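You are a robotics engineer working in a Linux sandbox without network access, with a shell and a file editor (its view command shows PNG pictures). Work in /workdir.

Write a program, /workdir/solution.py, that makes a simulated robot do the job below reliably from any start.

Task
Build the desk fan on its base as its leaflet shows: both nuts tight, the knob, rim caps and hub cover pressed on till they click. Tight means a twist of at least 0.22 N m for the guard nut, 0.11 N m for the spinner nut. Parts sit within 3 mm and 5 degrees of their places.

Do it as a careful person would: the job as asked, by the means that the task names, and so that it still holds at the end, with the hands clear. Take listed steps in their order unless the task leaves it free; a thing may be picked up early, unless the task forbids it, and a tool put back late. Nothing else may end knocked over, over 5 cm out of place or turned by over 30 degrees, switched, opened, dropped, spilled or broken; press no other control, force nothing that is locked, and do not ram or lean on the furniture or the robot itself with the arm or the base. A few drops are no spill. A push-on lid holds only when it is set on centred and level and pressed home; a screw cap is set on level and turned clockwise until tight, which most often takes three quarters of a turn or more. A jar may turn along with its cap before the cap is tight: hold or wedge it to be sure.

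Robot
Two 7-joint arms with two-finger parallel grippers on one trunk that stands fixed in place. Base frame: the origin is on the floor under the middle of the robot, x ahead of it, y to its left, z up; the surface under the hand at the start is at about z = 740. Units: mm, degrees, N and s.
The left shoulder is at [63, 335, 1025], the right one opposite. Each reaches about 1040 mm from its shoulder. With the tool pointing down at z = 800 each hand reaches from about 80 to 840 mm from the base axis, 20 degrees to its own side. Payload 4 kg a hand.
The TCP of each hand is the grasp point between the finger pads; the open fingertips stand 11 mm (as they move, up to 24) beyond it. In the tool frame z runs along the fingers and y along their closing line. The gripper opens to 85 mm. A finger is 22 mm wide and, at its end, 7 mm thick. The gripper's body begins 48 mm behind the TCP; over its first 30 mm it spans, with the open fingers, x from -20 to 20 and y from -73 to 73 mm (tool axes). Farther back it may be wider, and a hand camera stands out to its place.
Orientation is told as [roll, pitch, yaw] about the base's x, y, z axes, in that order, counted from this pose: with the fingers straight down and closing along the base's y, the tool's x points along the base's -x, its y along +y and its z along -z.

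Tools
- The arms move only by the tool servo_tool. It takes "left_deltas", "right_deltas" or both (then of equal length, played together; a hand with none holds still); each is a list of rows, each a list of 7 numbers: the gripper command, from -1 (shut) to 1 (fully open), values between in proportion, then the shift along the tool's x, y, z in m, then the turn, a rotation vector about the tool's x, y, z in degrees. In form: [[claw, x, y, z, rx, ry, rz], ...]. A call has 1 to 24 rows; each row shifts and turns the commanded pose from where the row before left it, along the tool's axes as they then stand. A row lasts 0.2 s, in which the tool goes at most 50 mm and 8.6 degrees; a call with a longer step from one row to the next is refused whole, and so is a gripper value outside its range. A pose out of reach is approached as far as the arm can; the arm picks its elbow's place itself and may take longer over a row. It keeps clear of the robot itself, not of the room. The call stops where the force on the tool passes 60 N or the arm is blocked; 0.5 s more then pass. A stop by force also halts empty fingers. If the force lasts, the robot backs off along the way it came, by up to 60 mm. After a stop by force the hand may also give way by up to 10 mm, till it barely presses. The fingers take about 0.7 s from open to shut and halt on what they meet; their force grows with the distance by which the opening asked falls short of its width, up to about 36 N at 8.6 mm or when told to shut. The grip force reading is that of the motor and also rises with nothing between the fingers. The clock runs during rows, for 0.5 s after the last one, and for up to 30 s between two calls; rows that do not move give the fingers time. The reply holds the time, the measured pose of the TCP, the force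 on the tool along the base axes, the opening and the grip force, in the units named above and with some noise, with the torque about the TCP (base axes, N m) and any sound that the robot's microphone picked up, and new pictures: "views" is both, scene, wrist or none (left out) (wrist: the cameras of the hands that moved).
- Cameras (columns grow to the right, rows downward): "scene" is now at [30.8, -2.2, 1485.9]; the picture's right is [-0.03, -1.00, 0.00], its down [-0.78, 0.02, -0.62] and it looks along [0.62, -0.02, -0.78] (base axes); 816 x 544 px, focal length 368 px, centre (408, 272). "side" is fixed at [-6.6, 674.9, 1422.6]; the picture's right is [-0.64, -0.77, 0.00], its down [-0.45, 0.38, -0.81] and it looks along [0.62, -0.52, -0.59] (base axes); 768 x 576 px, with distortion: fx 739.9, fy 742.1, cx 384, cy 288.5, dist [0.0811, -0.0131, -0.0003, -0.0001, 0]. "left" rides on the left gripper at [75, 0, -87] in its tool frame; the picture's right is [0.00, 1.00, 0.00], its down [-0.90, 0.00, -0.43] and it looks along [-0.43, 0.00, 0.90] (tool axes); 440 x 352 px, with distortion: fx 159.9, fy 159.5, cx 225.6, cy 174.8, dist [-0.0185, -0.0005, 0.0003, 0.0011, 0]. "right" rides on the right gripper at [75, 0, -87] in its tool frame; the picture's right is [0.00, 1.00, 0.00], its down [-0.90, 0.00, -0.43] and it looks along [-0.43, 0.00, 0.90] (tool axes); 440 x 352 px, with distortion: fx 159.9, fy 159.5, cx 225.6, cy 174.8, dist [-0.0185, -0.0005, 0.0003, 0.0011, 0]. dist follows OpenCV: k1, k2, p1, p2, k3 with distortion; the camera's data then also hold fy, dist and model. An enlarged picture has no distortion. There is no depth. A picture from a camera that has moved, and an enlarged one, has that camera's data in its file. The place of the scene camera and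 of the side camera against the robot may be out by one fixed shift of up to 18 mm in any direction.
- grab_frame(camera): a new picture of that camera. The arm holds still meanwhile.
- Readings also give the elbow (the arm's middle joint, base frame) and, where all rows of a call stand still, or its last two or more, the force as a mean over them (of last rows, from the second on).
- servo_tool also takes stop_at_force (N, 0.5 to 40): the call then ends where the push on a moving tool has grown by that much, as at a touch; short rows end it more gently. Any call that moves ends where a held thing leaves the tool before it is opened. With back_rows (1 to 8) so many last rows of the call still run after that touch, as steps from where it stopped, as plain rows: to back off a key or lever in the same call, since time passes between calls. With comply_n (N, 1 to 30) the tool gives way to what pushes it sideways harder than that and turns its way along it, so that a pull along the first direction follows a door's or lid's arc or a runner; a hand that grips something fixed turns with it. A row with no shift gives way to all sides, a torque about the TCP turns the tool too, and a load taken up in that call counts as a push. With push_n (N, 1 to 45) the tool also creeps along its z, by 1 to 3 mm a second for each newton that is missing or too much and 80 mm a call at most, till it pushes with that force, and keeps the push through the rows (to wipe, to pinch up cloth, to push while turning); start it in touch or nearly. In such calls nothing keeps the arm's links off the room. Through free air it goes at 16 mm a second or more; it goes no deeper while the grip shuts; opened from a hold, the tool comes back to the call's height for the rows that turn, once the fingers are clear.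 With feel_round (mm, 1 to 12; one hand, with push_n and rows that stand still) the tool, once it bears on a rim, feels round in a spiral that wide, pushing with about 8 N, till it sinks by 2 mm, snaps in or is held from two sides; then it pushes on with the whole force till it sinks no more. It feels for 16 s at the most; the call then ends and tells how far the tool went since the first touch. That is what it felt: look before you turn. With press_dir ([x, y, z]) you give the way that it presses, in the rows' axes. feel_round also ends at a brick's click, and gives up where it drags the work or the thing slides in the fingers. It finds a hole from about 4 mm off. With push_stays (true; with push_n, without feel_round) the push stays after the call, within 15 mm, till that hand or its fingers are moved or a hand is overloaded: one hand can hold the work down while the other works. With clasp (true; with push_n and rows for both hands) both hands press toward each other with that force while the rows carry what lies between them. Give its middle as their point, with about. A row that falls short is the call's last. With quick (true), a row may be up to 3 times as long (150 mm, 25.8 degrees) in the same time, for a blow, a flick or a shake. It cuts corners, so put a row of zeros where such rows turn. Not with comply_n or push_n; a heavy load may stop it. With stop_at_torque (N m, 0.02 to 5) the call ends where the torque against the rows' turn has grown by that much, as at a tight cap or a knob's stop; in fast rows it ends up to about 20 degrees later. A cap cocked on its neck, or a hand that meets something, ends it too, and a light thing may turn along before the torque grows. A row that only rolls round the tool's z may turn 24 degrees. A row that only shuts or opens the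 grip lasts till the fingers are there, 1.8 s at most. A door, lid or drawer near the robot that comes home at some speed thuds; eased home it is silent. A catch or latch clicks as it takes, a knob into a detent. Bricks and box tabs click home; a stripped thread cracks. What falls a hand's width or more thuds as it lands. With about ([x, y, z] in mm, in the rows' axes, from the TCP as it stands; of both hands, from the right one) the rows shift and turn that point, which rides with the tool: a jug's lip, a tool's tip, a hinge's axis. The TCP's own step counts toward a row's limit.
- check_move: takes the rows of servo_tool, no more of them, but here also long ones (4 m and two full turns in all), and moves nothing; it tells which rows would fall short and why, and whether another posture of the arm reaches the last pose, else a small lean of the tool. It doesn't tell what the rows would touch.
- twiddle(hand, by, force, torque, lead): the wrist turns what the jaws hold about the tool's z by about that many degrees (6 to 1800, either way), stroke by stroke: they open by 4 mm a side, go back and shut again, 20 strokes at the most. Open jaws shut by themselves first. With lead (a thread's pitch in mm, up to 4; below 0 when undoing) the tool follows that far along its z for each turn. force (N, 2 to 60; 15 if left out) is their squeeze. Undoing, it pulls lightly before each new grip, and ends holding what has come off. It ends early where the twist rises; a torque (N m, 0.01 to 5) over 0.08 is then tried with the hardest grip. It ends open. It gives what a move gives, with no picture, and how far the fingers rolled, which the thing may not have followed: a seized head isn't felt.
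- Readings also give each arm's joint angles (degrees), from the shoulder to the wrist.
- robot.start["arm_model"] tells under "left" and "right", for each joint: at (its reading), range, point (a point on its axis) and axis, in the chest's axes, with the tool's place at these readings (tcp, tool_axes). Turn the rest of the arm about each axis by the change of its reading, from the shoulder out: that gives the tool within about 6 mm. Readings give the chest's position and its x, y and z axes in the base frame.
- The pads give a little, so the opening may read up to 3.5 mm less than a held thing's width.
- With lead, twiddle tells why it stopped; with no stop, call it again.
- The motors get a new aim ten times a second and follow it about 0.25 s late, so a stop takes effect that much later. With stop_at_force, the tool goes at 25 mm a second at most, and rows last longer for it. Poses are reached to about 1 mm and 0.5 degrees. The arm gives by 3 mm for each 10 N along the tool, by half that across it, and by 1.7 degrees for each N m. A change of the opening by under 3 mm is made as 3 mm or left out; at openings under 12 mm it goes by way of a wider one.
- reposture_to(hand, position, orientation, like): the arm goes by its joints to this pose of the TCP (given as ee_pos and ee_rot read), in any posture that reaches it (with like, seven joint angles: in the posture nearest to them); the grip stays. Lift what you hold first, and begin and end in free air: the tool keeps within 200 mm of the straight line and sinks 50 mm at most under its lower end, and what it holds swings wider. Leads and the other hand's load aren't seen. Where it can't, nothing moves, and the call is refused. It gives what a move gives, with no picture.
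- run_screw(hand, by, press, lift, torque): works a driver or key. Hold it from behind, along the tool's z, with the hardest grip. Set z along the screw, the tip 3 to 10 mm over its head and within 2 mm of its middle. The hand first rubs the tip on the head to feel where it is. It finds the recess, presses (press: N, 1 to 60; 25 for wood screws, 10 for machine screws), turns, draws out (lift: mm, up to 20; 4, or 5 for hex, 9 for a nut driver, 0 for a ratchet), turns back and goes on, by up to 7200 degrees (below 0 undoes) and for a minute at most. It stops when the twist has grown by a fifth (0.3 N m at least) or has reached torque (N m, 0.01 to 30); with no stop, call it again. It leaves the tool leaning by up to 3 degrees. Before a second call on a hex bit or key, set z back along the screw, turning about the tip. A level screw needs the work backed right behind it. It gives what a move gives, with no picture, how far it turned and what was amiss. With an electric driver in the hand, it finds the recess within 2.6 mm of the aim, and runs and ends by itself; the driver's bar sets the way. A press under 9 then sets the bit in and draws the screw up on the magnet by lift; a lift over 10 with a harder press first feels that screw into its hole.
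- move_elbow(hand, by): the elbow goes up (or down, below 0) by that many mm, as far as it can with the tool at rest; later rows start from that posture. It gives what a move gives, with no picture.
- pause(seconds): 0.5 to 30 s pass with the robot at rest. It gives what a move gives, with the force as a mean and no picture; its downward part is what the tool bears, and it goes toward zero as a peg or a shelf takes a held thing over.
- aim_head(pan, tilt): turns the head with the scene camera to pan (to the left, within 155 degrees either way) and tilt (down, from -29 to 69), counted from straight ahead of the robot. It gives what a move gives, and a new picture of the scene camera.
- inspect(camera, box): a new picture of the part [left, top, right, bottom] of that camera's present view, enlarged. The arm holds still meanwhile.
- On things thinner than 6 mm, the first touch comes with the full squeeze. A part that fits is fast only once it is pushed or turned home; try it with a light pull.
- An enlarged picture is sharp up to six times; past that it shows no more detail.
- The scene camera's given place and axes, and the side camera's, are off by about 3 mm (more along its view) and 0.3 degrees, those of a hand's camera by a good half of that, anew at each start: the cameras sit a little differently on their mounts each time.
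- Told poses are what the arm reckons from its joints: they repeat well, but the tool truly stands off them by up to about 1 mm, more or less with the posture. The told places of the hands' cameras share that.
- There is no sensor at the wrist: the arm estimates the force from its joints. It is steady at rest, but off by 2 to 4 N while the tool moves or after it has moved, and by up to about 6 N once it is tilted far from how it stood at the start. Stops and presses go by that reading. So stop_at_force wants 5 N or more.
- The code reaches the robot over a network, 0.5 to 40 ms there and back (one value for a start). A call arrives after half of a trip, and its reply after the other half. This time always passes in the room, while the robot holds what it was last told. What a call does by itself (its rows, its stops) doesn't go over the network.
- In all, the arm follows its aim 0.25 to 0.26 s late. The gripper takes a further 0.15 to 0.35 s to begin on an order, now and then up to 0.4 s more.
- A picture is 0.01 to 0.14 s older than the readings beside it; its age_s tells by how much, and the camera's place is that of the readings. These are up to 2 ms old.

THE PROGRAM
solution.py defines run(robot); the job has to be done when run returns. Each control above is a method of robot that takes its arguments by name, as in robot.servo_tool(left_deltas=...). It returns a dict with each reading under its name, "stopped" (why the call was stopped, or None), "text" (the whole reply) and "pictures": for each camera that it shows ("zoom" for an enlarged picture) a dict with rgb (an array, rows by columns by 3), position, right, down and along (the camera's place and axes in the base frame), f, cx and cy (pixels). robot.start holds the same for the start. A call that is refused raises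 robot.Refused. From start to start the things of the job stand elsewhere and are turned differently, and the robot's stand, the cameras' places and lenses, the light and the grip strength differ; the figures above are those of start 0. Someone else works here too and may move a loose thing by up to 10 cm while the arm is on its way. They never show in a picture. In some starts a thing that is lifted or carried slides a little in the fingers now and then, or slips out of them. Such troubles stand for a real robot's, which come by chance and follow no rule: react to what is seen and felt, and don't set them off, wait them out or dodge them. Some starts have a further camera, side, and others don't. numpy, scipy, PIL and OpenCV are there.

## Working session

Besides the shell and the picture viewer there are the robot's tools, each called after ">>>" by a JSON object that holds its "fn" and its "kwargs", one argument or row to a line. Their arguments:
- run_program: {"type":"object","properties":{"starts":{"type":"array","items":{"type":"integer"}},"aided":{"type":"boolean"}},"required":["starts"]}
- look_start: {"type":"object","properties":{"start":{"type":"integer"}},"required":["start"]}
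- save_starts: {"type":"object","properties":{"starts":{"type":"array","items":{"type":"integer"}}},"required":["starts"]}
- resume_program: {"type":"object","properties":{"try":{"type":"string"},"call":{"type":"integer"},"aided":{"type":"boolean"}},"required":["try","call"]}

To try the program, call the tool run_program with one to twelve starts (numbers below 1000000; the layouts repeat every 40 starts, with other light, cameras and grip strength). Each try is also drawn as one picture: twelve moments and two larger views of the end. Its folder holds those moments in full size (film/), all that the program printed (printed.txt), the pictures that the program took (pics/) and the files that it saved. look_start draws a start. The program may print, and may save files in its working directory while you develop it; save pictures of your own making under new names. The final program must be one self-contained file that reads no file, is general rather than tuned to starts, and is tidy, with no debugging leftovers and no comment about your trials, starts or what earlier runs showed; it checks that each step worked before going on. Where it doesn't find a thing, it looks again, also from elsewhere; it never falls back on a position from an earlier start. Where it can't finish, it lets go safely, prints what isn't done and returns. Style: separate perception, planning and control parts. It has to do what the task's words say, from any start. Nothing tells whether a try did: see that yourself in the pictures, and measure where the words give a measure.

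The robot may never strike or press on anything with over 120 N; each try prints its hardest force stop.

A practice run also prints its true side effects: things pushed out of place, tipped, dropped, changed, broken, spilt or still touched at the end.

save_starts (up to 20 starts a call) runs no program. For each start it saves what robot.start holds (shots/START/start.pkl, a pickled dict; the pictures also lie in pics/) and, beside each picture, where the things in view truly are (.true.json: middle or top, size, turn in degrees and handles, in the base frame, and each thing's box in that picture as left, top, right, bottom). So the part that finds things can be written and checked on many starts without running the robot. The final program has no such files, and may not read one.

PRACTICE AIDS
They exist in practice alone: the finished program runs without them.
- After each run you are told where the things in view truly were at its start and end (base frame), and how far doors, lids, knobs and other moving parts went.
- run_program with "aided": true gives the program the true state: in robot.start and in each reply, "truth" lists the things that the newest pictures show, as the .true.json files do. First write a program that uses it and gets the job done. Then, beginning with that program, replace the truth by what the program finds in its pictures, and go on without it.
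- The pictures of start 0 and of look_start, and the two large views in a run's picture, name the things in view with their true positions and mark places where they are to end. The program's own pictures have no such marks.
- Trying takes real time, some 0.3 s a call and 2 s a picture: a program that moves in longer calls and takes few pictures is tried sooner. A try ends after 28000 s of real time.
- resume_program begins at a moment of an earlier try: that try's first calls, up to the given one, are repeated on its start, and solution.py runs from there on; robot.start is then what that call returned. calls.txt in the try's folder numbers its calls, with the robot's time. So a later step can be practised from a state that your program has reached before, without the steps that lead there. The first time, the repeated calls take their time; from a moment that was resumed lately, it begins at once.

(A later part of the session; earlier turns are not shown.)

View /workdir/tmp/m.png

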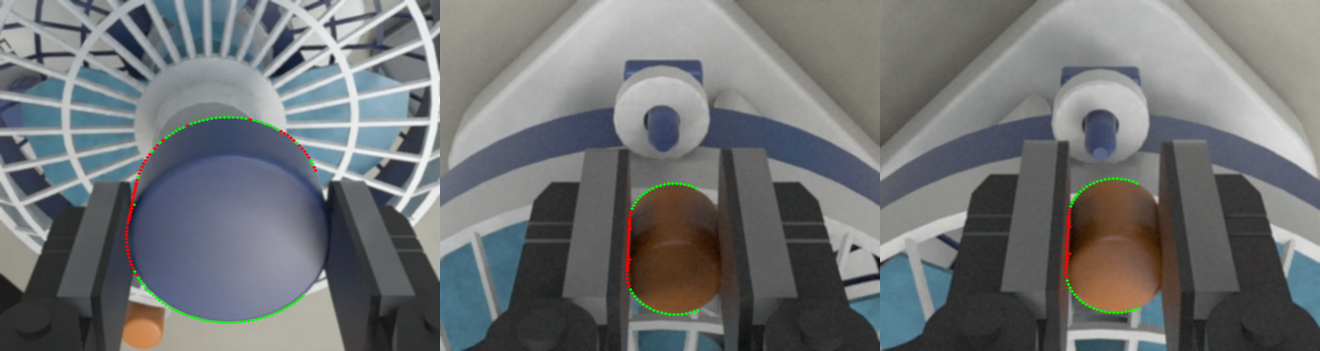

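```bash
cd /workdir && wc -l src/*.py
```

```text
   90 src/a_head.py
  139 src/b_solids.py
  129 src/c_parts.py
  204 src/d_fit.py
  192 src/e_survey.py
  105 src/f_measure.py
  283 src/g_plan.py
  289 src/h_control.py
  456 src/z_job.py
 1887 total
```

```bash
cd /workdir && cat src/a_head.py src/b_solids.py src/c_parts.py
```

```text
"""Builds the desk fan on its base, in the order of its leaflet.

Layout: geometry helpers, the shapes of the parts, perception, planning,
control, and the job itself. Lengths are in mm, angles in degrees, forces in N.
"""
import cv2
import numpy as np
from scipy import ndimage
from scipy.spatial.transform import Rotation


# ============================================================================
# Geometry
# ============================================================================

UP = np.array([0.0, 0.0, 1.0])
FINGERS_DOWN = np.diag([-1.0, 1.0, -1.0])


def unit(v):
    v = np.asarray(v, float)
    return v / np.maximum(np.linalg.norm(v, axis=-1, keepdims=True), 1e-9)


def turn(rotvec):
    return Rotation.from_rotvec(np.asarray(rotvec, float), degrees=True).as_matrix()


def rotvec_of(matrix):
    return Rotation.from_matrix(matrix).as_rotvec(degrees=True)


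def wrap(angle, period=360.0):
    return (angle + period / 2) % period - period / 2


def heading(angle):
    return np.array([np.cos(np.radians(angle)), np.sin(np.radians(angle)), 0.0])


def bearing(v):
    return float(np.degrees(np.arctan2(v[1], v[0])))


class Pose:
    """A rigid placement: rotation R, then shift p."""

    def __init__(self, p=(0, 0, 0), R=None):
        self.p = np.array(p, float)
        self.R = np.eye(3) if R is None else np.array(R, float)

    @staticmethod
    def level(p, yaw=0.0):
        return Pose(p, turn(UP * yaw))

    def __matmul__(self, other):
        return Pose(self.p + self.R @ other.p, self.R @ other.R)

    def __call__(self, points):
        return np.asarray(points, float) @ self.R.T + self.p

    def inverse(self):
        return Pose(-self.R.T @ self.p, self.R.T)

    def shifted(self, shift):
        return Pose(self.p + shift, self.R)

    def nudged(self, step):
        """Shifted by step[:3] and turned about its own origin by step[3:]."""
        return Pose(self.p + step[:3], turn(step[3:]) @ self.R)

    @property
    def yaw(self):
        return bearing(self.R[:, 0])

    @property
    def tilt(self):
        return float(np.degrees(np.arccos(np.clip(self.R[2, 2], -1, 1))))


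def tool_pose(point, yaw, lean=0.0):
    """Fingers down, turned by yaw, then leant about their closing line."""
    return Pose(point, turn(UP * yaw) @ turn([0, lean, 0]) @ FINGERS_DOWN)


def yaw_and_tilt(tool):
    """Splits the tool's attitude into a yaw and a following turn about a level axis."""
    axis = np.cross(-UP, tool.R[:, 2])
    tilt = unit(axis) * np.degrees(np.arctan2(np.linalg.norm(axis), -tool.R[2, 2]))
    return bearing((turn(-tilt) @ tool.R @ FINGERS_DOWN)[:, 0]), tilt


# ============================================================================
# Shapes. A part is a list of solids in its own frame, z up from its foot.
# A solid gives its outline (points, tangents, outward hints, edge rounding)
# and the distance at which rays enter it.
# ============================================================================

NOTHING, WHITE, NAVY, AZURE, ORANGE, STEEL, HAND = range(7)


def _slab(start, rays, low, high):
    """The stretch of each ray in which one coordinate lies between two bounds."""
    rays = np.where(np.abs(rays) < 1e-9, 1e-9, rays)
    a, b = (low - start) / rays, (high - start) / rays
    return np.minimum(a, b), np.maximum(a, b)


def _within_radius(start, rays, radius):
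    """The stretch of each ray that lies within a radius of the z axis."""
    a = np.maximum((rays[:, :2] ** 2).sum(1), 1e-12)
    b = rays[:, :2] @ start[:2]
    square = b * b - a * (start[:2] @ start[:2] - radius ** 2)
    root = np.sqrt(np.maximum(square, 0))
    return (np.where(square > 0, (-b - root) / a, np.inf),
            np.where(square > 0, (-b + root) / a, -np.inf))


def _ring(radius, spacing):
    count = int(max(12, 2 * np.pi * radius / spacing))
    angles = np.arange(count) * 2 * np.pi / count
    outward = np.stack([np.cos(angles), np.sin(angles), 0 * angles], 1)
    return outward, np.cross(UP, outward)


def _line(a, b, outward, rounding, spacing):
    count = int(max(2, np.linalg.norm(b - a) / spacing))
    points = a + np.outer((np.arange(count) + 0.5) / count, b - a)
    return points, np.tile(unit(b - a), (count, 1)), np.tile(outward, (count, 1)), rounding


class Tube:
    """An upright cylinder, with a bore if it has one. rounding: one value, or top and foot."""

    def __init__(self, tone, radius, z0, z1, bore=0.0, at=(0, 0), rounding=0.0, sharp=True):
        self.tone, self.radius, self.z0, self.z1 = tone, radius, z0, z1
        self.bore, self.sharp = bore, sharp
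        self.top, self.foot = np.broadcast_to(rounding, 2)
        self.at = np.array([at[0], at[1], 0.0])

    def outline(self, eye, spacing):
        low, high = self.z0 + self.foot, self.z1 - self.top
        for z, side, b in ((high, 1, self.top), (low, -1, self.foot)):
            out, along = _ring(self.radius, spacing)
            yield self.at + out * (self.radius - b) + UP * z, along, out + side * UP, b
        if self.bore:
            for z, side in ((self.z1, 1), (self.z0, -1)):
                out, along = _ring(self.bore, spacing)
                yield self.at + out * self.bore + UP * z, along, side * UP - out, 0.0
        to_eye = eye - self.at
        reach = np.hypot(*to_eye[:2])
        if reach > self.radius:
            for side in (1, -1):
                out = heading(bearing(to_eye) + side * np.degrees(np.arccos(self.radius / reach)))
                foot = self.at + out * self.radius
                yield _line(foot + UP * low, foot + UP * high, out, 0.0, spacing)

    def hit(self, eye, rays):
        start = eye - self.at
        z_in, z_out = _slab(start[2], rays[:, 2], self.z0, self.z1)
        r_in, r_out = _within_radius(start, rays, self.radius)
        near, far = np.maximum(z_in, r_in), np.minimum(z_out, r_out)
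        if self.bore:
            b_in, b_out = _within_radius(start, rays, self.bore)
            near = np.where((b_in < near) & (near < b_out), b_out, near)
        return np.where((near < far) & (far > 0), near, np.inf)


class Block:
    """An upright box, turned by yaw."""

    def __init__(self, tone, half, z0, z1, at=(0, 0), yaw=0.0, rounding=0.0, sharp=True):
        self.tone, self.rounding, self.sharp = tone, rounding, sharp
        self.half = np.array([half[0], half[1], (z1 - z0) / 2])
        self.pose = Pose.level([at[0], at[1], (z0 + z1) / 2], yaw)

    def outline(self, eye, spacing):
        half = self.half - self.rounding
        for axis in (0, 1):
            along = np.eye(3)[axis] * half[axis]
            for side in (1, -1):
                for level in (1, -1):
                    out = np.eye(3)[1 - axis] * side + UP * level
                    yield _line(self.pose(out * half - along), self.pose(out * half + along),
                                self.pose.R @ out, self.rounding, spacing)

    def hit(self, eye, rays):
        near, far = _slab(self.pose.inverse()(eye), rays @ self.pose.R, -self.half, self.half)
        near, far = near.max(1), far.min(1)
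        return np.where((near < far) & (far > 0), near, np.inf)


class Wire:
    """A level ring of round wire."""

    def __init__(self, tone, radius, z, gauge):
        self.tone, self.radius, self.z, self.gauge, self.sharp = tone, radius, z, gauge, True
        self.hit = Tube(tone, radius + gauge, z - gauge / 2, z + gauge / 2, radius - gauge).hit

    def outline(self, eye, spacing):
        out, along = _ring(self.radius, spacing)
        for side in (1, -1):
            yield out * self.radius + UP * self.z, along, out * side, self.gauge


class Turned:
    """A solid that is put into another attitude."""

    def __init__(self, solid, pose):
        self.solid, self.pose, self.tone, self.sharp = solid, pose, solid.tone, solid.sharp

    def outline(self, eye, spacing):
        for points, along, out, rounding in self.solid.outline(self.pose.inverse()(eye), spacing):
            yield self.pose(points), along @ self.pose.R.T, out @ self.pose.R.T, rounding

    def hit(self, eye, rays):
        return self.solid.hit(self.pose.inverse()(eye), rays @ self.pose.R)


def first_hit(eye, rays, things):
    """Distance to, and tone of, the nearest solid along each ray. things: (solids, pose) pairs."""
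    depth, tone = np.full(len(rays), np.inf), np.full(len(rays), NOTHING)
    for solids, pose in things:
        start, local = pose.inverse()(eye), rays @ pose.R
        for solid in solids:
            distance = solid.hit(start, local)
            nearer = distance < depth
            depth[nearer], tone[nearer] = distance[nearer], solid.tone
    return depth, tone


class Part:
    """What is known of a part.

    solids: its shape. veil: the space that its fine wires fill. marks: rings by which it is
    spotted from afar (tone, height, inner and outer radius, the share of that tone that rules
    the part out, the share that suits it). period: it looks the same after this turn, 0 if round.
    width: the opening that holds it. tips: the height of the fingertips over its foot.
    holds: where on it the fingers can close; on its axis if None.

    A plug has a socket in its foot. Once dropped it may be lying or inverted; these stances
    are parts of their own, whose upright is the plug.
    """

    def __init__(self, name, solids, marks, radius, height, width, tips=2.5, period=0.0,
                 veil=(), holds=None):
        self.name, self.solids, self.marks = name, solids, marks
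        self.cover = list(solids) + list(veil)
        self.radius, self.height, self.period = radius, height, period
        self.width, self.tips, self.holds = width, tips, holds
        self.tone, self.upright = marks[0][0], self
        self.socket = self.lying = self.inverted = None

    @property
    def fallen(self):
        return self.upright is not self

    def bounds(self, pose, margin=6.0):
        """Points round the part, to frame a picture."""
        return pose([heading(angle) * (self.radius + margin) + UP * z
                     for angle in range(0, 360, 30) for z in (0, self.height)])


def _round_part(name, tone, radius, height, width, bore=0.0, rounding=(1.2, 0.3)):
    outside = (radius + 3, radius + 7, 0.8, 0.35)
    marks = [(tone, height, max(bore + 2, radius - 7), radius - 1.5, 0.45, 0.9),
             (tone, height, *outside), (tone, 0, *outside),
             (tone, height, 0, bore - 5, 0.9, 0.3) if bore else (tone, 2, 0, radius - 3, 0.45, 0.9)]
    solids = [Tube(tone, radius, 0, height, bore, rounding=rounding)]
    return Part(name, solids, marks, radius, height, width)


def _plug(name, tone, radius, height, width, socket):
    """A plug with its fallen stances. Lying, it has its socket toward +x."""
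    plug = _round_part(name, tone, radius, height, width)
    on_side = Turned(plug.solids[0], Pose((height / 2, 0, radius), turn([0, -90, 0])))
    on_top = Turned(plug.solids[0], Pose((0, 0, height), turn([180, 0, 0])))
    plug.lying = Part(name, [on_side], plug.marks, np.hypot(radius, height / 2), 2 * radius, width,
                      tips=max(radius - 7, 2.5), period=180, holds=[Pose(), Pose(R=turn(UP * 180))])
    plug.inverted = Part(name, [on_top], plug.marks, radius, height, width, tips=6)
    plug.socket, plug.lying.upright, plug.inverted.upright = socket, plug, plug
    return plug


def _veil(radius, z):
    return Tube(NOTHING, radius, z, z + 0.5, sharp=False)


PEG_CIRCLE = 90.0
PEG_ANGLES = (45, 135, 225, 315)
SPINDLE = np.array([105.4, 0.0, 0.0])
PLATE_CORNERS = [(x, y) for x in (-35.3, 97.7) for y in (-31.5, 31.5)]

BASE = Part(
    "base",
    [Block(WHITE, (96.5, 31.5), 0, 28.2, at=(31.2, 0), rounding=1.5),
     Block(WHITE, (66.5, 61.5), 0, 28.2, at=(31.2, 0), rounding=1.5),
     *[Tube(WHITE, 30, 0, 28.2, at=corner, rounding=1.5) for corner in PLATE_CORNERS],
     Tube(STEEL, 3, 28, 38.5, at=SPINDLE, rounding=2),
     Tube(WHITE, 32.6, 45, 100.3, rounding=2),
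     Block(WHITE, (15, 5), 28, 86, at=(0, 43), sharp=False),
     Block(WHITE, (15, 5), 28, 86, at=(0, -43), sharp=False),
     Block(NAVY, (9, 52), 62, 80, sharp=False),
     Block(NAVY, (18.1, 18.1), 100, 101.8, rounding=0.3),
     Tube(NAVY, 13.75, 101.8, 117.6, rounding=1.5),
     Tube(STEEL, 6, 117.6, 121),
     Tube(STEEL, 3, 121, 156.5, rounding=1)],
    [(NAVY, 104, 0, 15, 0.3, 0.9), (WHITE, 100, 26, 31, 0.2, 0.9), (WHITE, 28, 48, 58, 0.2, 0.8)],
    radius=135, height=157, width=27.0, tips=105, period=360)

REAR_GUARD = Part(
    "pegged guard",
    [Tube(NAVY, 81.1, 18, 36, bore=77.9), Wire(NAVY, 47, 2.3, 1), Wire(NAVY, 64, 2.3, 1),
     *[Block(NAVY, (5.75, 30), 0, 4, at=heading(a) * 24.25, yaw=a) for a in (0, 90, 180, 270)],
     *[Block(NAVY, (9, 7.8), 30, 36, at=heading(a) * 89, yaw=a, rounding=0.5) for a in PEG_ANGLES],
     *[Tube(NAVY, 2.9, 36, 51.3, at=heading(a) * PEG_CIRCLE, rounding=2) for a in PEG_ANGLES]],
    [(NAVY, 27, 77, 82, 0.4, 1), (NAVY, 3, 26, 29, 0.3, 1), (NAVY, 36, 104, 112, 0.9, 0.3)],
    radius=98, height=52, width=4.7, tips=21, period=90, veil=[_veil(78, 0)],
    holds=[Pose.level(heading(a) * 79.4, a + side) for a in range(0, 360, 90) for side in (90, -90)])

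DOME = Part(
    "domed guard",
    [Tube(WHITE, 81, 0, 16, bore=77.7), Wire(WHITE, 40, 33, 1), Wire(WHITE, 62, 33, 1),
     Tube(WHITE, 21, 32, 34), Tube(WHITE, 14.2, 34, 47, rounding=0.5),
     *[Tube(WHITE, 9.4, 0, 6, 3.5, heading(a) * PEG_CIRCLE, 0.5) for a in PEG_ANGLES]],
    [(WHITE, 14, 77, 81, 0.3, 0.9), (WHITE, 47, 0, 12, 0.4, 1), (WHITE, 8, 106, 114, 0.7, 0.2)],
    radius=100, height=47, width=30.1, tips=36, period=90, veil=[_veil(78, 15), _veil(64, 31)])

PROPELLER = Part(
    "propeller",
    [Tube(AZURE, 18.9, 0, 26, rounding=0.5), Tube(AZURE, 70, 1, 13, sharp=False),
     Tube(NAVY, 3.25, 25.9, 26.1)],
    [(AZURE, 26, 6, 17, 0.3, 1), (AZURE, 8, 40, 62, 0.15, 0.6), (AZURE, 8, 76, 100, 0.4, 0)],
    radius=70, height=26, width=38.1, tips=15.5)
PROPELLER.cover[1] = Tube(NOTHING, 70, 1, 13)    # between its blades, anything may show

GUARD_NUT = _round_part("guard nut", WHITE, 23.3, 12.6, 45.6, bore=14.4, rounding=(0.5, 0))
KNOB = _plug("knob", NAVY, 13.88, 16, 27.6, socket=3.3)
SPINNER = _plug("spinner nut", ORANGE, 12.96, 15, 25.7, socket=3.3)
RIM_CAP = _plug("rim cap", ORANGE, 7.42, 15, 14.9, socket=3.3)
HUB_COVER = _plug("hub cover", NAVY, 20.97, 17, 41.2, socket=14.5)


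def fingertip(opening):
    """How far the fingertips stand beyond the TCP."""
    return float(np.sqrt(57.0 ** 2 - ((opening - 11) / 2) ** 2) - 32.3)


def hand_solids(opening):
    """The gripper in the tool frame as its camera sees it, a little oversize."""
    tip, half = fingertip(opening), opening / 2
    solids = [Block(HAND, (22, 45), -90, -44, sharp=False)]
    for side in (1, -1):
        solids += [
            Block(HAND, (12, 6), tip - 38, tip + 0.7, at=(0, side * (half + 5.3)), sharp=False),
            Block(HAND, (15, 12), tip - 45, tip - 14, at=(0, side * (half + 15)), sharp=False),
            Block(HAND, (21, 35), -80, tip - 40, at=(0, side * (half + 33)), sharp=False)]
    return solids
```

```bash
cd /workdir && cat src/d_fit.py src/e_survey.py
```

```text
# ============================================================================
# Perception, fine: fitting a part's outline to the edges in pictures
# ============================================================================

BLUENESS = np.array([0, 0, 1, 1, -1, 0, 0])      # sign of blue minus red, by tone


def camera_pose(picture):
    u, _, vt = np.linalg.svd(np.stack([picture[k] for k in ("right", "down", "along")], 1))
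    return Pose(picture["position"], u @ vt)


class View:
    """An undistorted picture, its camera, and the robot's own parts that stand in it."""

    def __init__(self, picture, mount, gains, screens=()):
        self.picture, self.screens = picture, list(screens)
        self.told = camera_pose(picture)
        self.pose = self.told @ mount
        self.f = picture["f"]
        self.centre = np.array([picture["cx"], picture["cy"]]) - 0.5
        self.rgb = cv2.GaussianBlur(picture["rgb"].astype(np.float32), (0, 0), 0.8)
        self.rgb *= np.float32(gains)
        self.size = np.array(self.rgb.shape[1::-1])
        self.cues = np.dstack([self.rgb.mean(2), self.rgb[..., 2] - self.rgb[..., 0]])

    def project(self, points):
        local = (points - self.pose.p) @ self.pose.R
        return local[..., :2] / np.maximum(local[..., 2:], 1.0) * self.f + self.centre

    def rays(self, pixels):
        flat = (pixels - self.centre) / self.f
        return unit(np.c_[flat, np.ones(len(flat))] @ self.pose.R.T)

    def shows(self, pixels, margin=0):
        return ((pixels >= margin) & (pixels < self.size - 1 - margin)).all(-1)

    def mm_per_pixel(self, point):
        return max((point - self.pose.p) @ self.pose.R[:, 2], 30.0) / self.f

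    def sample(self, image, pixels):
        pixels = pixels.astype(np.float32)
        return cv2.remap(image, pixels[..., 0], pixels[..., 1], cv2.INTER_LINEAR,
                         borderMode=cv2.BORDER_REPLICATE)


class Model:
    """Parts that move as one, as (part, place in the model), and other parts near them."""

    def __init__(self, members, near=()):
        self.members, self.near = list(members), list(near)

    @staticmethod
    def of(part, near=()):
        return Model([(part, Pose())], near)


def _visible_edges(view, solids, pose, screens, spacing):
    """Outline points that stand out in a view, their normals in it, and the sign of each step."""
    scale = view.mm_per_pixel(pose.p)
    eye = pose.inverse()(view.pose.p)
    points, outward = [], []
    for solid in solids:
        if solid.sharp:
            for p, along, out, rounding in solid.outline(eye, scale * spacing):
                across = unit(np.cross(along, p - eye))
                across *= np.where((across * out).sum(1) < 0, -1, 1)[:, None]
                points.append(p + rounding * across)
                outward.append(across)
    points, outward = np.concatenate(points), np.concatenate(outward)
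    pixels = view.project(pose(points))
    inside = view.shows(pixels, 3)
    points, outward, pixels = points[inside], outward[inside], pixels[inside]
    normals = unit(view.project(pose(points + 0.1 * outward)) - pixels)

    sides = np.r_[pixels - 1.5 * normals, pixels + max(1.5, 0.7 / scale) * normals]
    depths, tones = first_hit(view.pose.p, view.rays(sides), [(solids, pose)] + screens)
    inner_depth, outer_depth = depths.reshape(2, -1) - np.linalg.norm(points - eye, axis=1)
    inner, outer = tones.reshape(2, -1)
    seen = (np.abs(inner_depth) < 8) & (outer_depth > -2) & (inner != HAND) & (outer != HAND)
    stands_out = (outer_depth > 4) & ((inner != NAVY) | (outer != NAVY))
    keep = seen & ((inner != outer) | stands_out)
    return points[keep], normals[keep], np.sign(BLUENESS[outer] - BLUENESS[inner])[keep]


class Outline:
    """The edge points of a model that a view should show."""

    def __init__(self, view, model, pose, spacing=4.0):
        placed = [(part, pose @ local) for part, local in model.members] + model.near
        pieces = []
        for index, (part, local) in enumerate(model.members):
            screens = [(other.cover, at) for k, (other, at) in enumerate(placed) if k != index]
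            points, normals, sign = _visible_edges(
                view, part.solids, pose @ local, screens + view.screens, spacing)
            pieces.append((local(points), normals, sign))
        self.view = view
        self.points, self.normals, self.sign = map(np.concatenate, zip(*pieces))

    def steps(self, spots, width):
        """The steps in brightness and in blueness across each edge at these pixels."""
        across = width * self.normals[:, None]
        outer = self.view.sample(self.view.cues, spots + across)
        inner = self.view.sample(self.view.cues, spots - across)
        sign = self.sign[:, None]
        change = outer - inner
        step = np.where(sign != 0, sign * change[..., 1], 0.8 * np.abs(change[..., 0]))
        return step, (outer[..., 0] + inner[..., 0]) / 2 + 20

    def find(self, pose, reach):
        """Offsets to the nearest strong edges along the normals, and their strengths."""
        offsets = np.arange(-reach, reach + 0.01, 0.5)
        pixels = self.view.project(pose(self.points))
        step, level = self.steps(pixels[:, None] + offsets[:, None] * self.normals[:, None], 1.2)
        contrast = step / level.mean(1, keepdims=True)
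        best = (contrast * (1 - 0.4 * (offsets / reach) ** 2)).argmax(1)
        best = np.clip(best, 1, len(offsets) - 2)
        a, b, c = (contrast[np.arange(len(best)), best + k] for k in (-1, 0, 1))
        found = (b > 0.045) & (b >= a - 0.02) & (b >= c - 0.02)
        fraction = np.clip(0.5 * (a - c) / np.minimum(a - 2 * b + c, -1e-6), -1, 1)
        return offsets[best] + 0.5 * fraction, np.where(found, np.minimum(b / 0.2, 1), 0)

    def slopes(self, pose):
        """How each edge moves along its normal, in pixels, as its point moves in the room."""
        view = self.view
        local = (pose(self.points) - view.pose.p) @ view.pose.R
        flat = local[:, :2] / local[:, 2:]
        slope = np.c_[self.normals, -(self.normals * flat).sum(1)] * view.f / local[:, 2:]
        return slope @ view.pose.R.T

    def evidence(self, pose, reach):
        """Offsets and weights of the edges; a view counts as about 30 free points."""
        offsets, strength = self.find(pose, reach)
        weights = strength / (1 + (offsets / (0.4 * reach)) ** 2) ** 2
        return offsets, weights * min(1.0, 30 / max(weights.sum(), 1e-6)) / 0.5 ** 2


def slide_to_fit(view, model, pose, reach, turns=(0.0,)):
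    """The best of many level shifts of up to reach, and of the given turns, of a pose."""
    scale = view.mm_per_pixel(pose.p)
    pitch = max(min(2.5 * scale, 2.0), reach / 12)
    steps = pitch * np.arange(-12, 13)
    shifts = np.array([(x, y, 0) for x in steps for y in steps if np.hypot(x, y) <= reach + pitch])
    best_score, best = -1.0, pose
    for angle in turns:
        turned = Pose(pose.p, pose.R @ turn(UP * angle))
        outline = Outline(view, model, turned, spacing=8)
        if len(outline.points) >= 8:
            spots = view.project(turned(outline.points)[:, None] + shifts)
            step, level = outline.steps(spots, max(2.0, 0.7 * pitch / scale))
            scores = np.clip(step / level / 0.4, -0.5, 1).mean(0)
            if scores.max() > best_score:
                best_score, best = scores.max(), turned.shifted(shifts[scores.argmax()])
    return best


def fit_pose(views, model, pose, spread, reaches=(7, 5, 4, 3, 2.5, 2.5)):
    """Refines a pose; also gives the share of the outline that is found in place.

    spread: how far the pose may be off in x, y, z and about these axes.
    """
    start, stiffness = pose, 1 / np.square(spread)
    for index, reach in enumerate(reaches):
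        if index % 2 == 0:
            outlines = [Outline(view, model, pose) for view in views]
            outlines = [outline for outline in outlines if len(outline.points) >= 8]
        if not outlines:
            return start, 0.0
        moved = np.r_[pose.p - start.p, rotvec_of(pose.R @ start.R.T)]
        matrix, vector = np.diag(stiffness), -stiffness * moved
        for outline in outlines:
            offsets, weights = outline.evidence(pose, reach)
            slope = outline.slopes(pose)
            rows = np.c_[slope, np.radians(np.cross(outline.points @ pose.R.T, slope))]
            matrix += rows.T @ (rows * weights[:, None])
            vector += rows.T @ (weights * offsets)
        pose = pose.nudged(np.linalg.solve(matrix, vector))
    offsets, strength = np.concatenate([o.find(pose, 4) for o in outlines], axis=1)
    return pose, float(((np.abs(offsets) < 2) & (strength > 0)).mean())


def fit_mount(views, model, pose, reaches=(9, 7, 5, 4, 3, 2.5, 2.5)):
    """How a hand's camera truly sits, from views of one upright thing from several sides."""
    stiffness = 1 / np.square([50, 50, 0.1, 0.02, 0.02, 10, 1.5, 1.5, 2.0, 0.15, 0.15, 0.15])
    start, mount = pose, np.zeros(6)
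    for reach in reaches:
        moved = np.r_[pose.p - start.p, rotvec_of(pose.R @ start.R.T), mount]
        matrix, vector = np.diag(stiffness), -stiffness * moved
        for view in views:
            view.pose = view.told @ Pose().nudged(mount)
            outline = Outline(view, model, pose)
            if not len(outline.points):
                continue
            offsets, weights = outline.evidence(pose, reach)
            slope, points = outline.slopes(pose), pose(outline.points)
            rows = np.c_[slope, np.radians(np.cross(points - pose.p, slope)), -slope @ view.told.R,
                         -np.radians(np.cross(points - view.pose.p, slope)) @ view.told.R]
            matrix += 0.1 * rows.T @ (rows * weights[:, None])
            vector += 0.1 * rows.T @ (weights * offsets)
        step = np.linalg.solve(matrix, vector)
        pose, mount = pose.nudged(step[:6]), mount + step[6:]
    return Pose().nudged(mount), pose


# ============================================================================
# Perception, coarse: a plan of the table, and spotting parts on it by their tones
# ============================================================================

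TABLE_Z, TRAY_Z, RIM_Z, CLUTTER_Z = 740.0, 744.0, 751.0, 1010.0
TABLE_TINT = np.array([1.02, 1.0, 0.905])
CELL = 2.0
PLAN = np.dstack(np.meshgrid(np.arange(160, 1060, CELL), np.arange(-700, 700, CELL), indexing="ij"))


def plan_points(z):
    return np.dstack([PLAN, np.full(PLAN.shape[:2], float(z))])


def plan_cells(points):
    cells = np.round((np.asarray(points)[..., :2] - PLAN[0, 0]) / CELL).astype(int)
    cells = np.clip(cells, 0, np.array(PLAN.shape[:2]) - 1)
    return cells[..., 0], cells[..., 1]


def grown(mask, by):
    """A mask of the plan, wider by so many mm all round; narrower if below 0."""
    if by < 0:
        return ~grown(~mask, -by)
    return cv2.distanceTransform(np.uint8(~mask), cv2.DIST_L2, 5) * CELL <= by


def ramp(values, zero, one):
    return np.clip((values - zero) / (one - zero), 0, 1)


def colour_gains(view, points):
    """Gains that take a camera's colour cast out, from points that are mostly bare table."""
    pixels = view.project(points)
    pixels = np.round(pixels[view.shows(pixels)]).astype(int)
    if len(pixels) < 100:
        return np.ones(3)
    colours = view.picture["rgb"][pixels[:, 1], pixels[:, 0]].astype(float)
    order = np.argsort(colours.sum(1))
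    table = np.median(colours[order[len(order) // 2:len(order) * 4 // 5]], axis=0) + 1
    return TABLE_TINT * table.mean() / table


def level_cut(view, z):
    """The picture laid out on the level z: log brightness, blueness, greenness, and what shows."""
    pixels = view.project(plan_points(z))
    red, green, blue = np.moveaxis(np.log(view.sample(view.rgb, pixels) + 6), 2, 0)
    return (red + green + blue) / 3, blue - red, green - (red + blue) / 2, view.shows(pixels)


def bare_top(light, blue, shown):
    """The largest even, table-coloured stretch."""
    smooth = cv2.GaussianBlur(light, (0, 0), 0.8)
    even = cv2.morphologyEx(smooth, cv2.MORPH_GRADIENT, np.ones((3, 3), np.uint8)) < 0.07
    tinted = np.abs(cv2.GaussianBlur(blue, (0, 0), 2) + 0.12) < 0.09
    labels, count = ndimage.label(grown(even & tinted & shown, -4))
    if not count:
        return shown
    return grown(labels == np.bincount(labels[labels > 0]).argmax(), 6)


def daylight(light, bare):
    """The brightness that the bare table has, or would have, in each cell."""
    weight = np.float32(bare) + 1e-4
    small = [cv2.GaussianBlur(cv2.resize(m, None, fx=0.1, fy=0.1, interpolation=cv2.INTER_AREA),
                              (0, 0), 4) for m in (light * weight, weight)]
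    return cv2.resize(small[0] / small[1], light.shape[::-1])


def _oblong(light, centre, size, angle):
    """The cells of a dark oblong, with its rough sides drawn in onto clear edges."""
    best_score, best = -np.inf, None
    rulers = [np.arange(-side / 2 - 10, side / 2 + 10) for side in size]
    for yaw in angle + np.arange(-4, 4.1, 0.5):
        axes = np.array([heading(yaw)[:2], heading(yaw + 90)[:2]])
        spots = (centre + np.dstack(np.meshgrid(*rulers, indexing="ij")) @ axes - PLAN[0, 0]) / CELL
        patch = cv2.remap(light, np.float32(spots[..., 1]), np.float32(spots[..., 0]),
                          cv2.INTER_LINEAR, borderMode=cv2.BORDER_REPLICATE)
        score, low, high = 0.0, [], []
        for ruler, lines in zip(rulers, (patch, patch.T)):
            rise = np.clip(lines[4:] - lines[:-4], -0.3, 0.3)[:, 30:-30].mean(1)
            rise *= 1 - 0.02 * np.clip(np.abs(ruler[2:-2]) - ruler[-40], 0, None)
            low.append(ruler[2:52][rise[:50].argmin()])
            high.append(ruler[-52:-2][rise[-50:].argmax()])
            score += rise[-50:].max() - rise[:50].min()
        if score > best_score:
            best_score, best = score, (axes, low, high)
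    axes, low, high = best
    local = (PLAN - centre) @ axes.T
    return ((local >= low) & (local <= high)).all(2)


class Table:
    """A plan of the table from an overview: bare top, trays, and the area where parts may lie."""

    def __init__(self, view):
        light, blue, _, shown = level_cut(view, TABLE_Z)
        self.bare = bare_top(light, blue, shown)
        self.floor = np.full(light.shape, TABLE_Z)
        trays = self._trays(view, daylight(light, self.bare))
        self.floor[grown(trays, 1)] = RIM_Z
        self.floor[grown(trays, -5)] = TRAY_Z
        self.trays = trays
        self.area = ndimage.binary_fill_holes(grown(grown(self.bare | trays, 90), -88))
        self.floor[~self.area] = CLUTTER_Z

    @staticmethod
    def _trays(view, daylight_level):
        """Dark grey oblongs, taken where both their foot and their rim are dark in the picture."""
        (foot, blue, _, shown), rim = level_cut(view, TABLE_Z), level_cut(view, RIM_Z)[0]
        light = np.maximum(foot, rim) - daylight_level
        dark = shown & (light < -0.25) & (blue > -0.06) & (blue < 0.3)
        labels, count = ndimage.label(grown(grown(dark, -8), 8))
        trays = np.zeros(dark.shape, bool)
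        for label in range(1, count + 1):
            spots = np.float32(PLAN[labels == label])
            if len(spots) * CELL ** 2 > 15000:
                centre, size, angle = cv2.minAreaRect(spots)
                if 200 < min(size) and max(size) < 450:
                    trays |= _oblong(light, np.array(centre), size, angle)
        return trays

    def covers(self, other):
        """Whether this plan misses nothing of another, so that it can take its place."""
        return (self.trays.sum() > 0.93 * other.trays.sum()
                and self.area.sum() > 0.93 * other.area.sum())

    def height(self, points):
        return self.floor[plan_cells(points)]

    def ground(self, point):
        """The height at which a thing stands here."""
        return TRAY_Z if self.trays[plan_cells(point)] else TABLE_Z

    def on_edge(self, part, point):
        """Whether a part here may lie across a tray's rim."""
        under = self.trays[plan_cells(point + [heading(a) * (part.radius - 8) * 0.9
                                               for a in range(0, 360, 20)])]
        return bool(under.any() and not under.all())


class Spotter:
    """Spots parts in one view of the table, by rings of their tones."""

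    def __init__(self, view, table):
        self.view, self.table, self.cuts = view, table, {}
        light, blue, _, shown = level_cut(view, TABLE_Z)
        self.daylight = daylight(light, bare_top(light, blue, shown & table.area))

    def tone(self, tone, z):
        """How surely the picture shows this tone over each cell, at the level z."""
        if z not in self.cuts:
            self.cuts[z] = level_cut(self.view, z)
        light, blue, green, shown = self.cuts[z]
        light = light - self.daylight
        if tone == ORANGE:
            return shown * ramp(blue, -0.35, -0.65)
        if tone == WHITE:
            return shown * ramp(light, -0.05, 0.15) * ramp(np.abs(blue), 0.4, 0.25) \
                * np.maximum(ramp(blue, -0.11, -0.07), ramp(light, 0.12, 0.25))
        cold = shown * ramp(blue, 0.15, 0.4)
        if tone == NAVY:
            return cold * ramp(green, 0.04, -0.03)
        return cold * ramp(green, -0.01, 0.05) * ramp(light, -0.75, -0.5)

    def scores(self, part):
        score = np.float32(self.table.area)
        for tone, z, inner, outer, worst, best in part.marks:
            steps = CELL * np.arange(-(outer // CELL), outer // CELL + 1)
            distance = np.hypot(*np.meshgrid(steps, steps))
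            ring = np.float32((distance >= inner) & (distance <= outer))
            share = cv2.filter2D(np.float32(self.tone(tone, TRAY_Z + z)), -1, ring / ring.sum())
            score = score * ramp(share, worst, best) * (1 + 0.1 * np.sign(best - worst) * share)
        return score

    def spot(self, part, known, count=1):
        """Up to count places where the part seems to stand, best first, beside the known things."""
        score, found = self.scores(part), []
        screens = [(other.cover, pose) for other, pose in known] + self.view.screens
        eye = self.view.pose.p
        for _ in range(count + 12):
            cell = np.unravel_index(score.argmax(), score.shape)
            if score[cell] < 0.3 or len(found) == count:
                break
            point = np.r_[PLAN[cell], self.table.ground(PLAN[cell])]
            sight = unit(point + UP * part.marks[0][1] - eye)
            if np.isinf(first_hit(eye, sight[None], screens)[0][0]):
                found.append((float(score[cell]), Pose(point)))
            score[np.linalg.norm(PLAN - PLAN[cell], axis=2) < min(1.8 * part.radius, 60)] = 0
        return found
```

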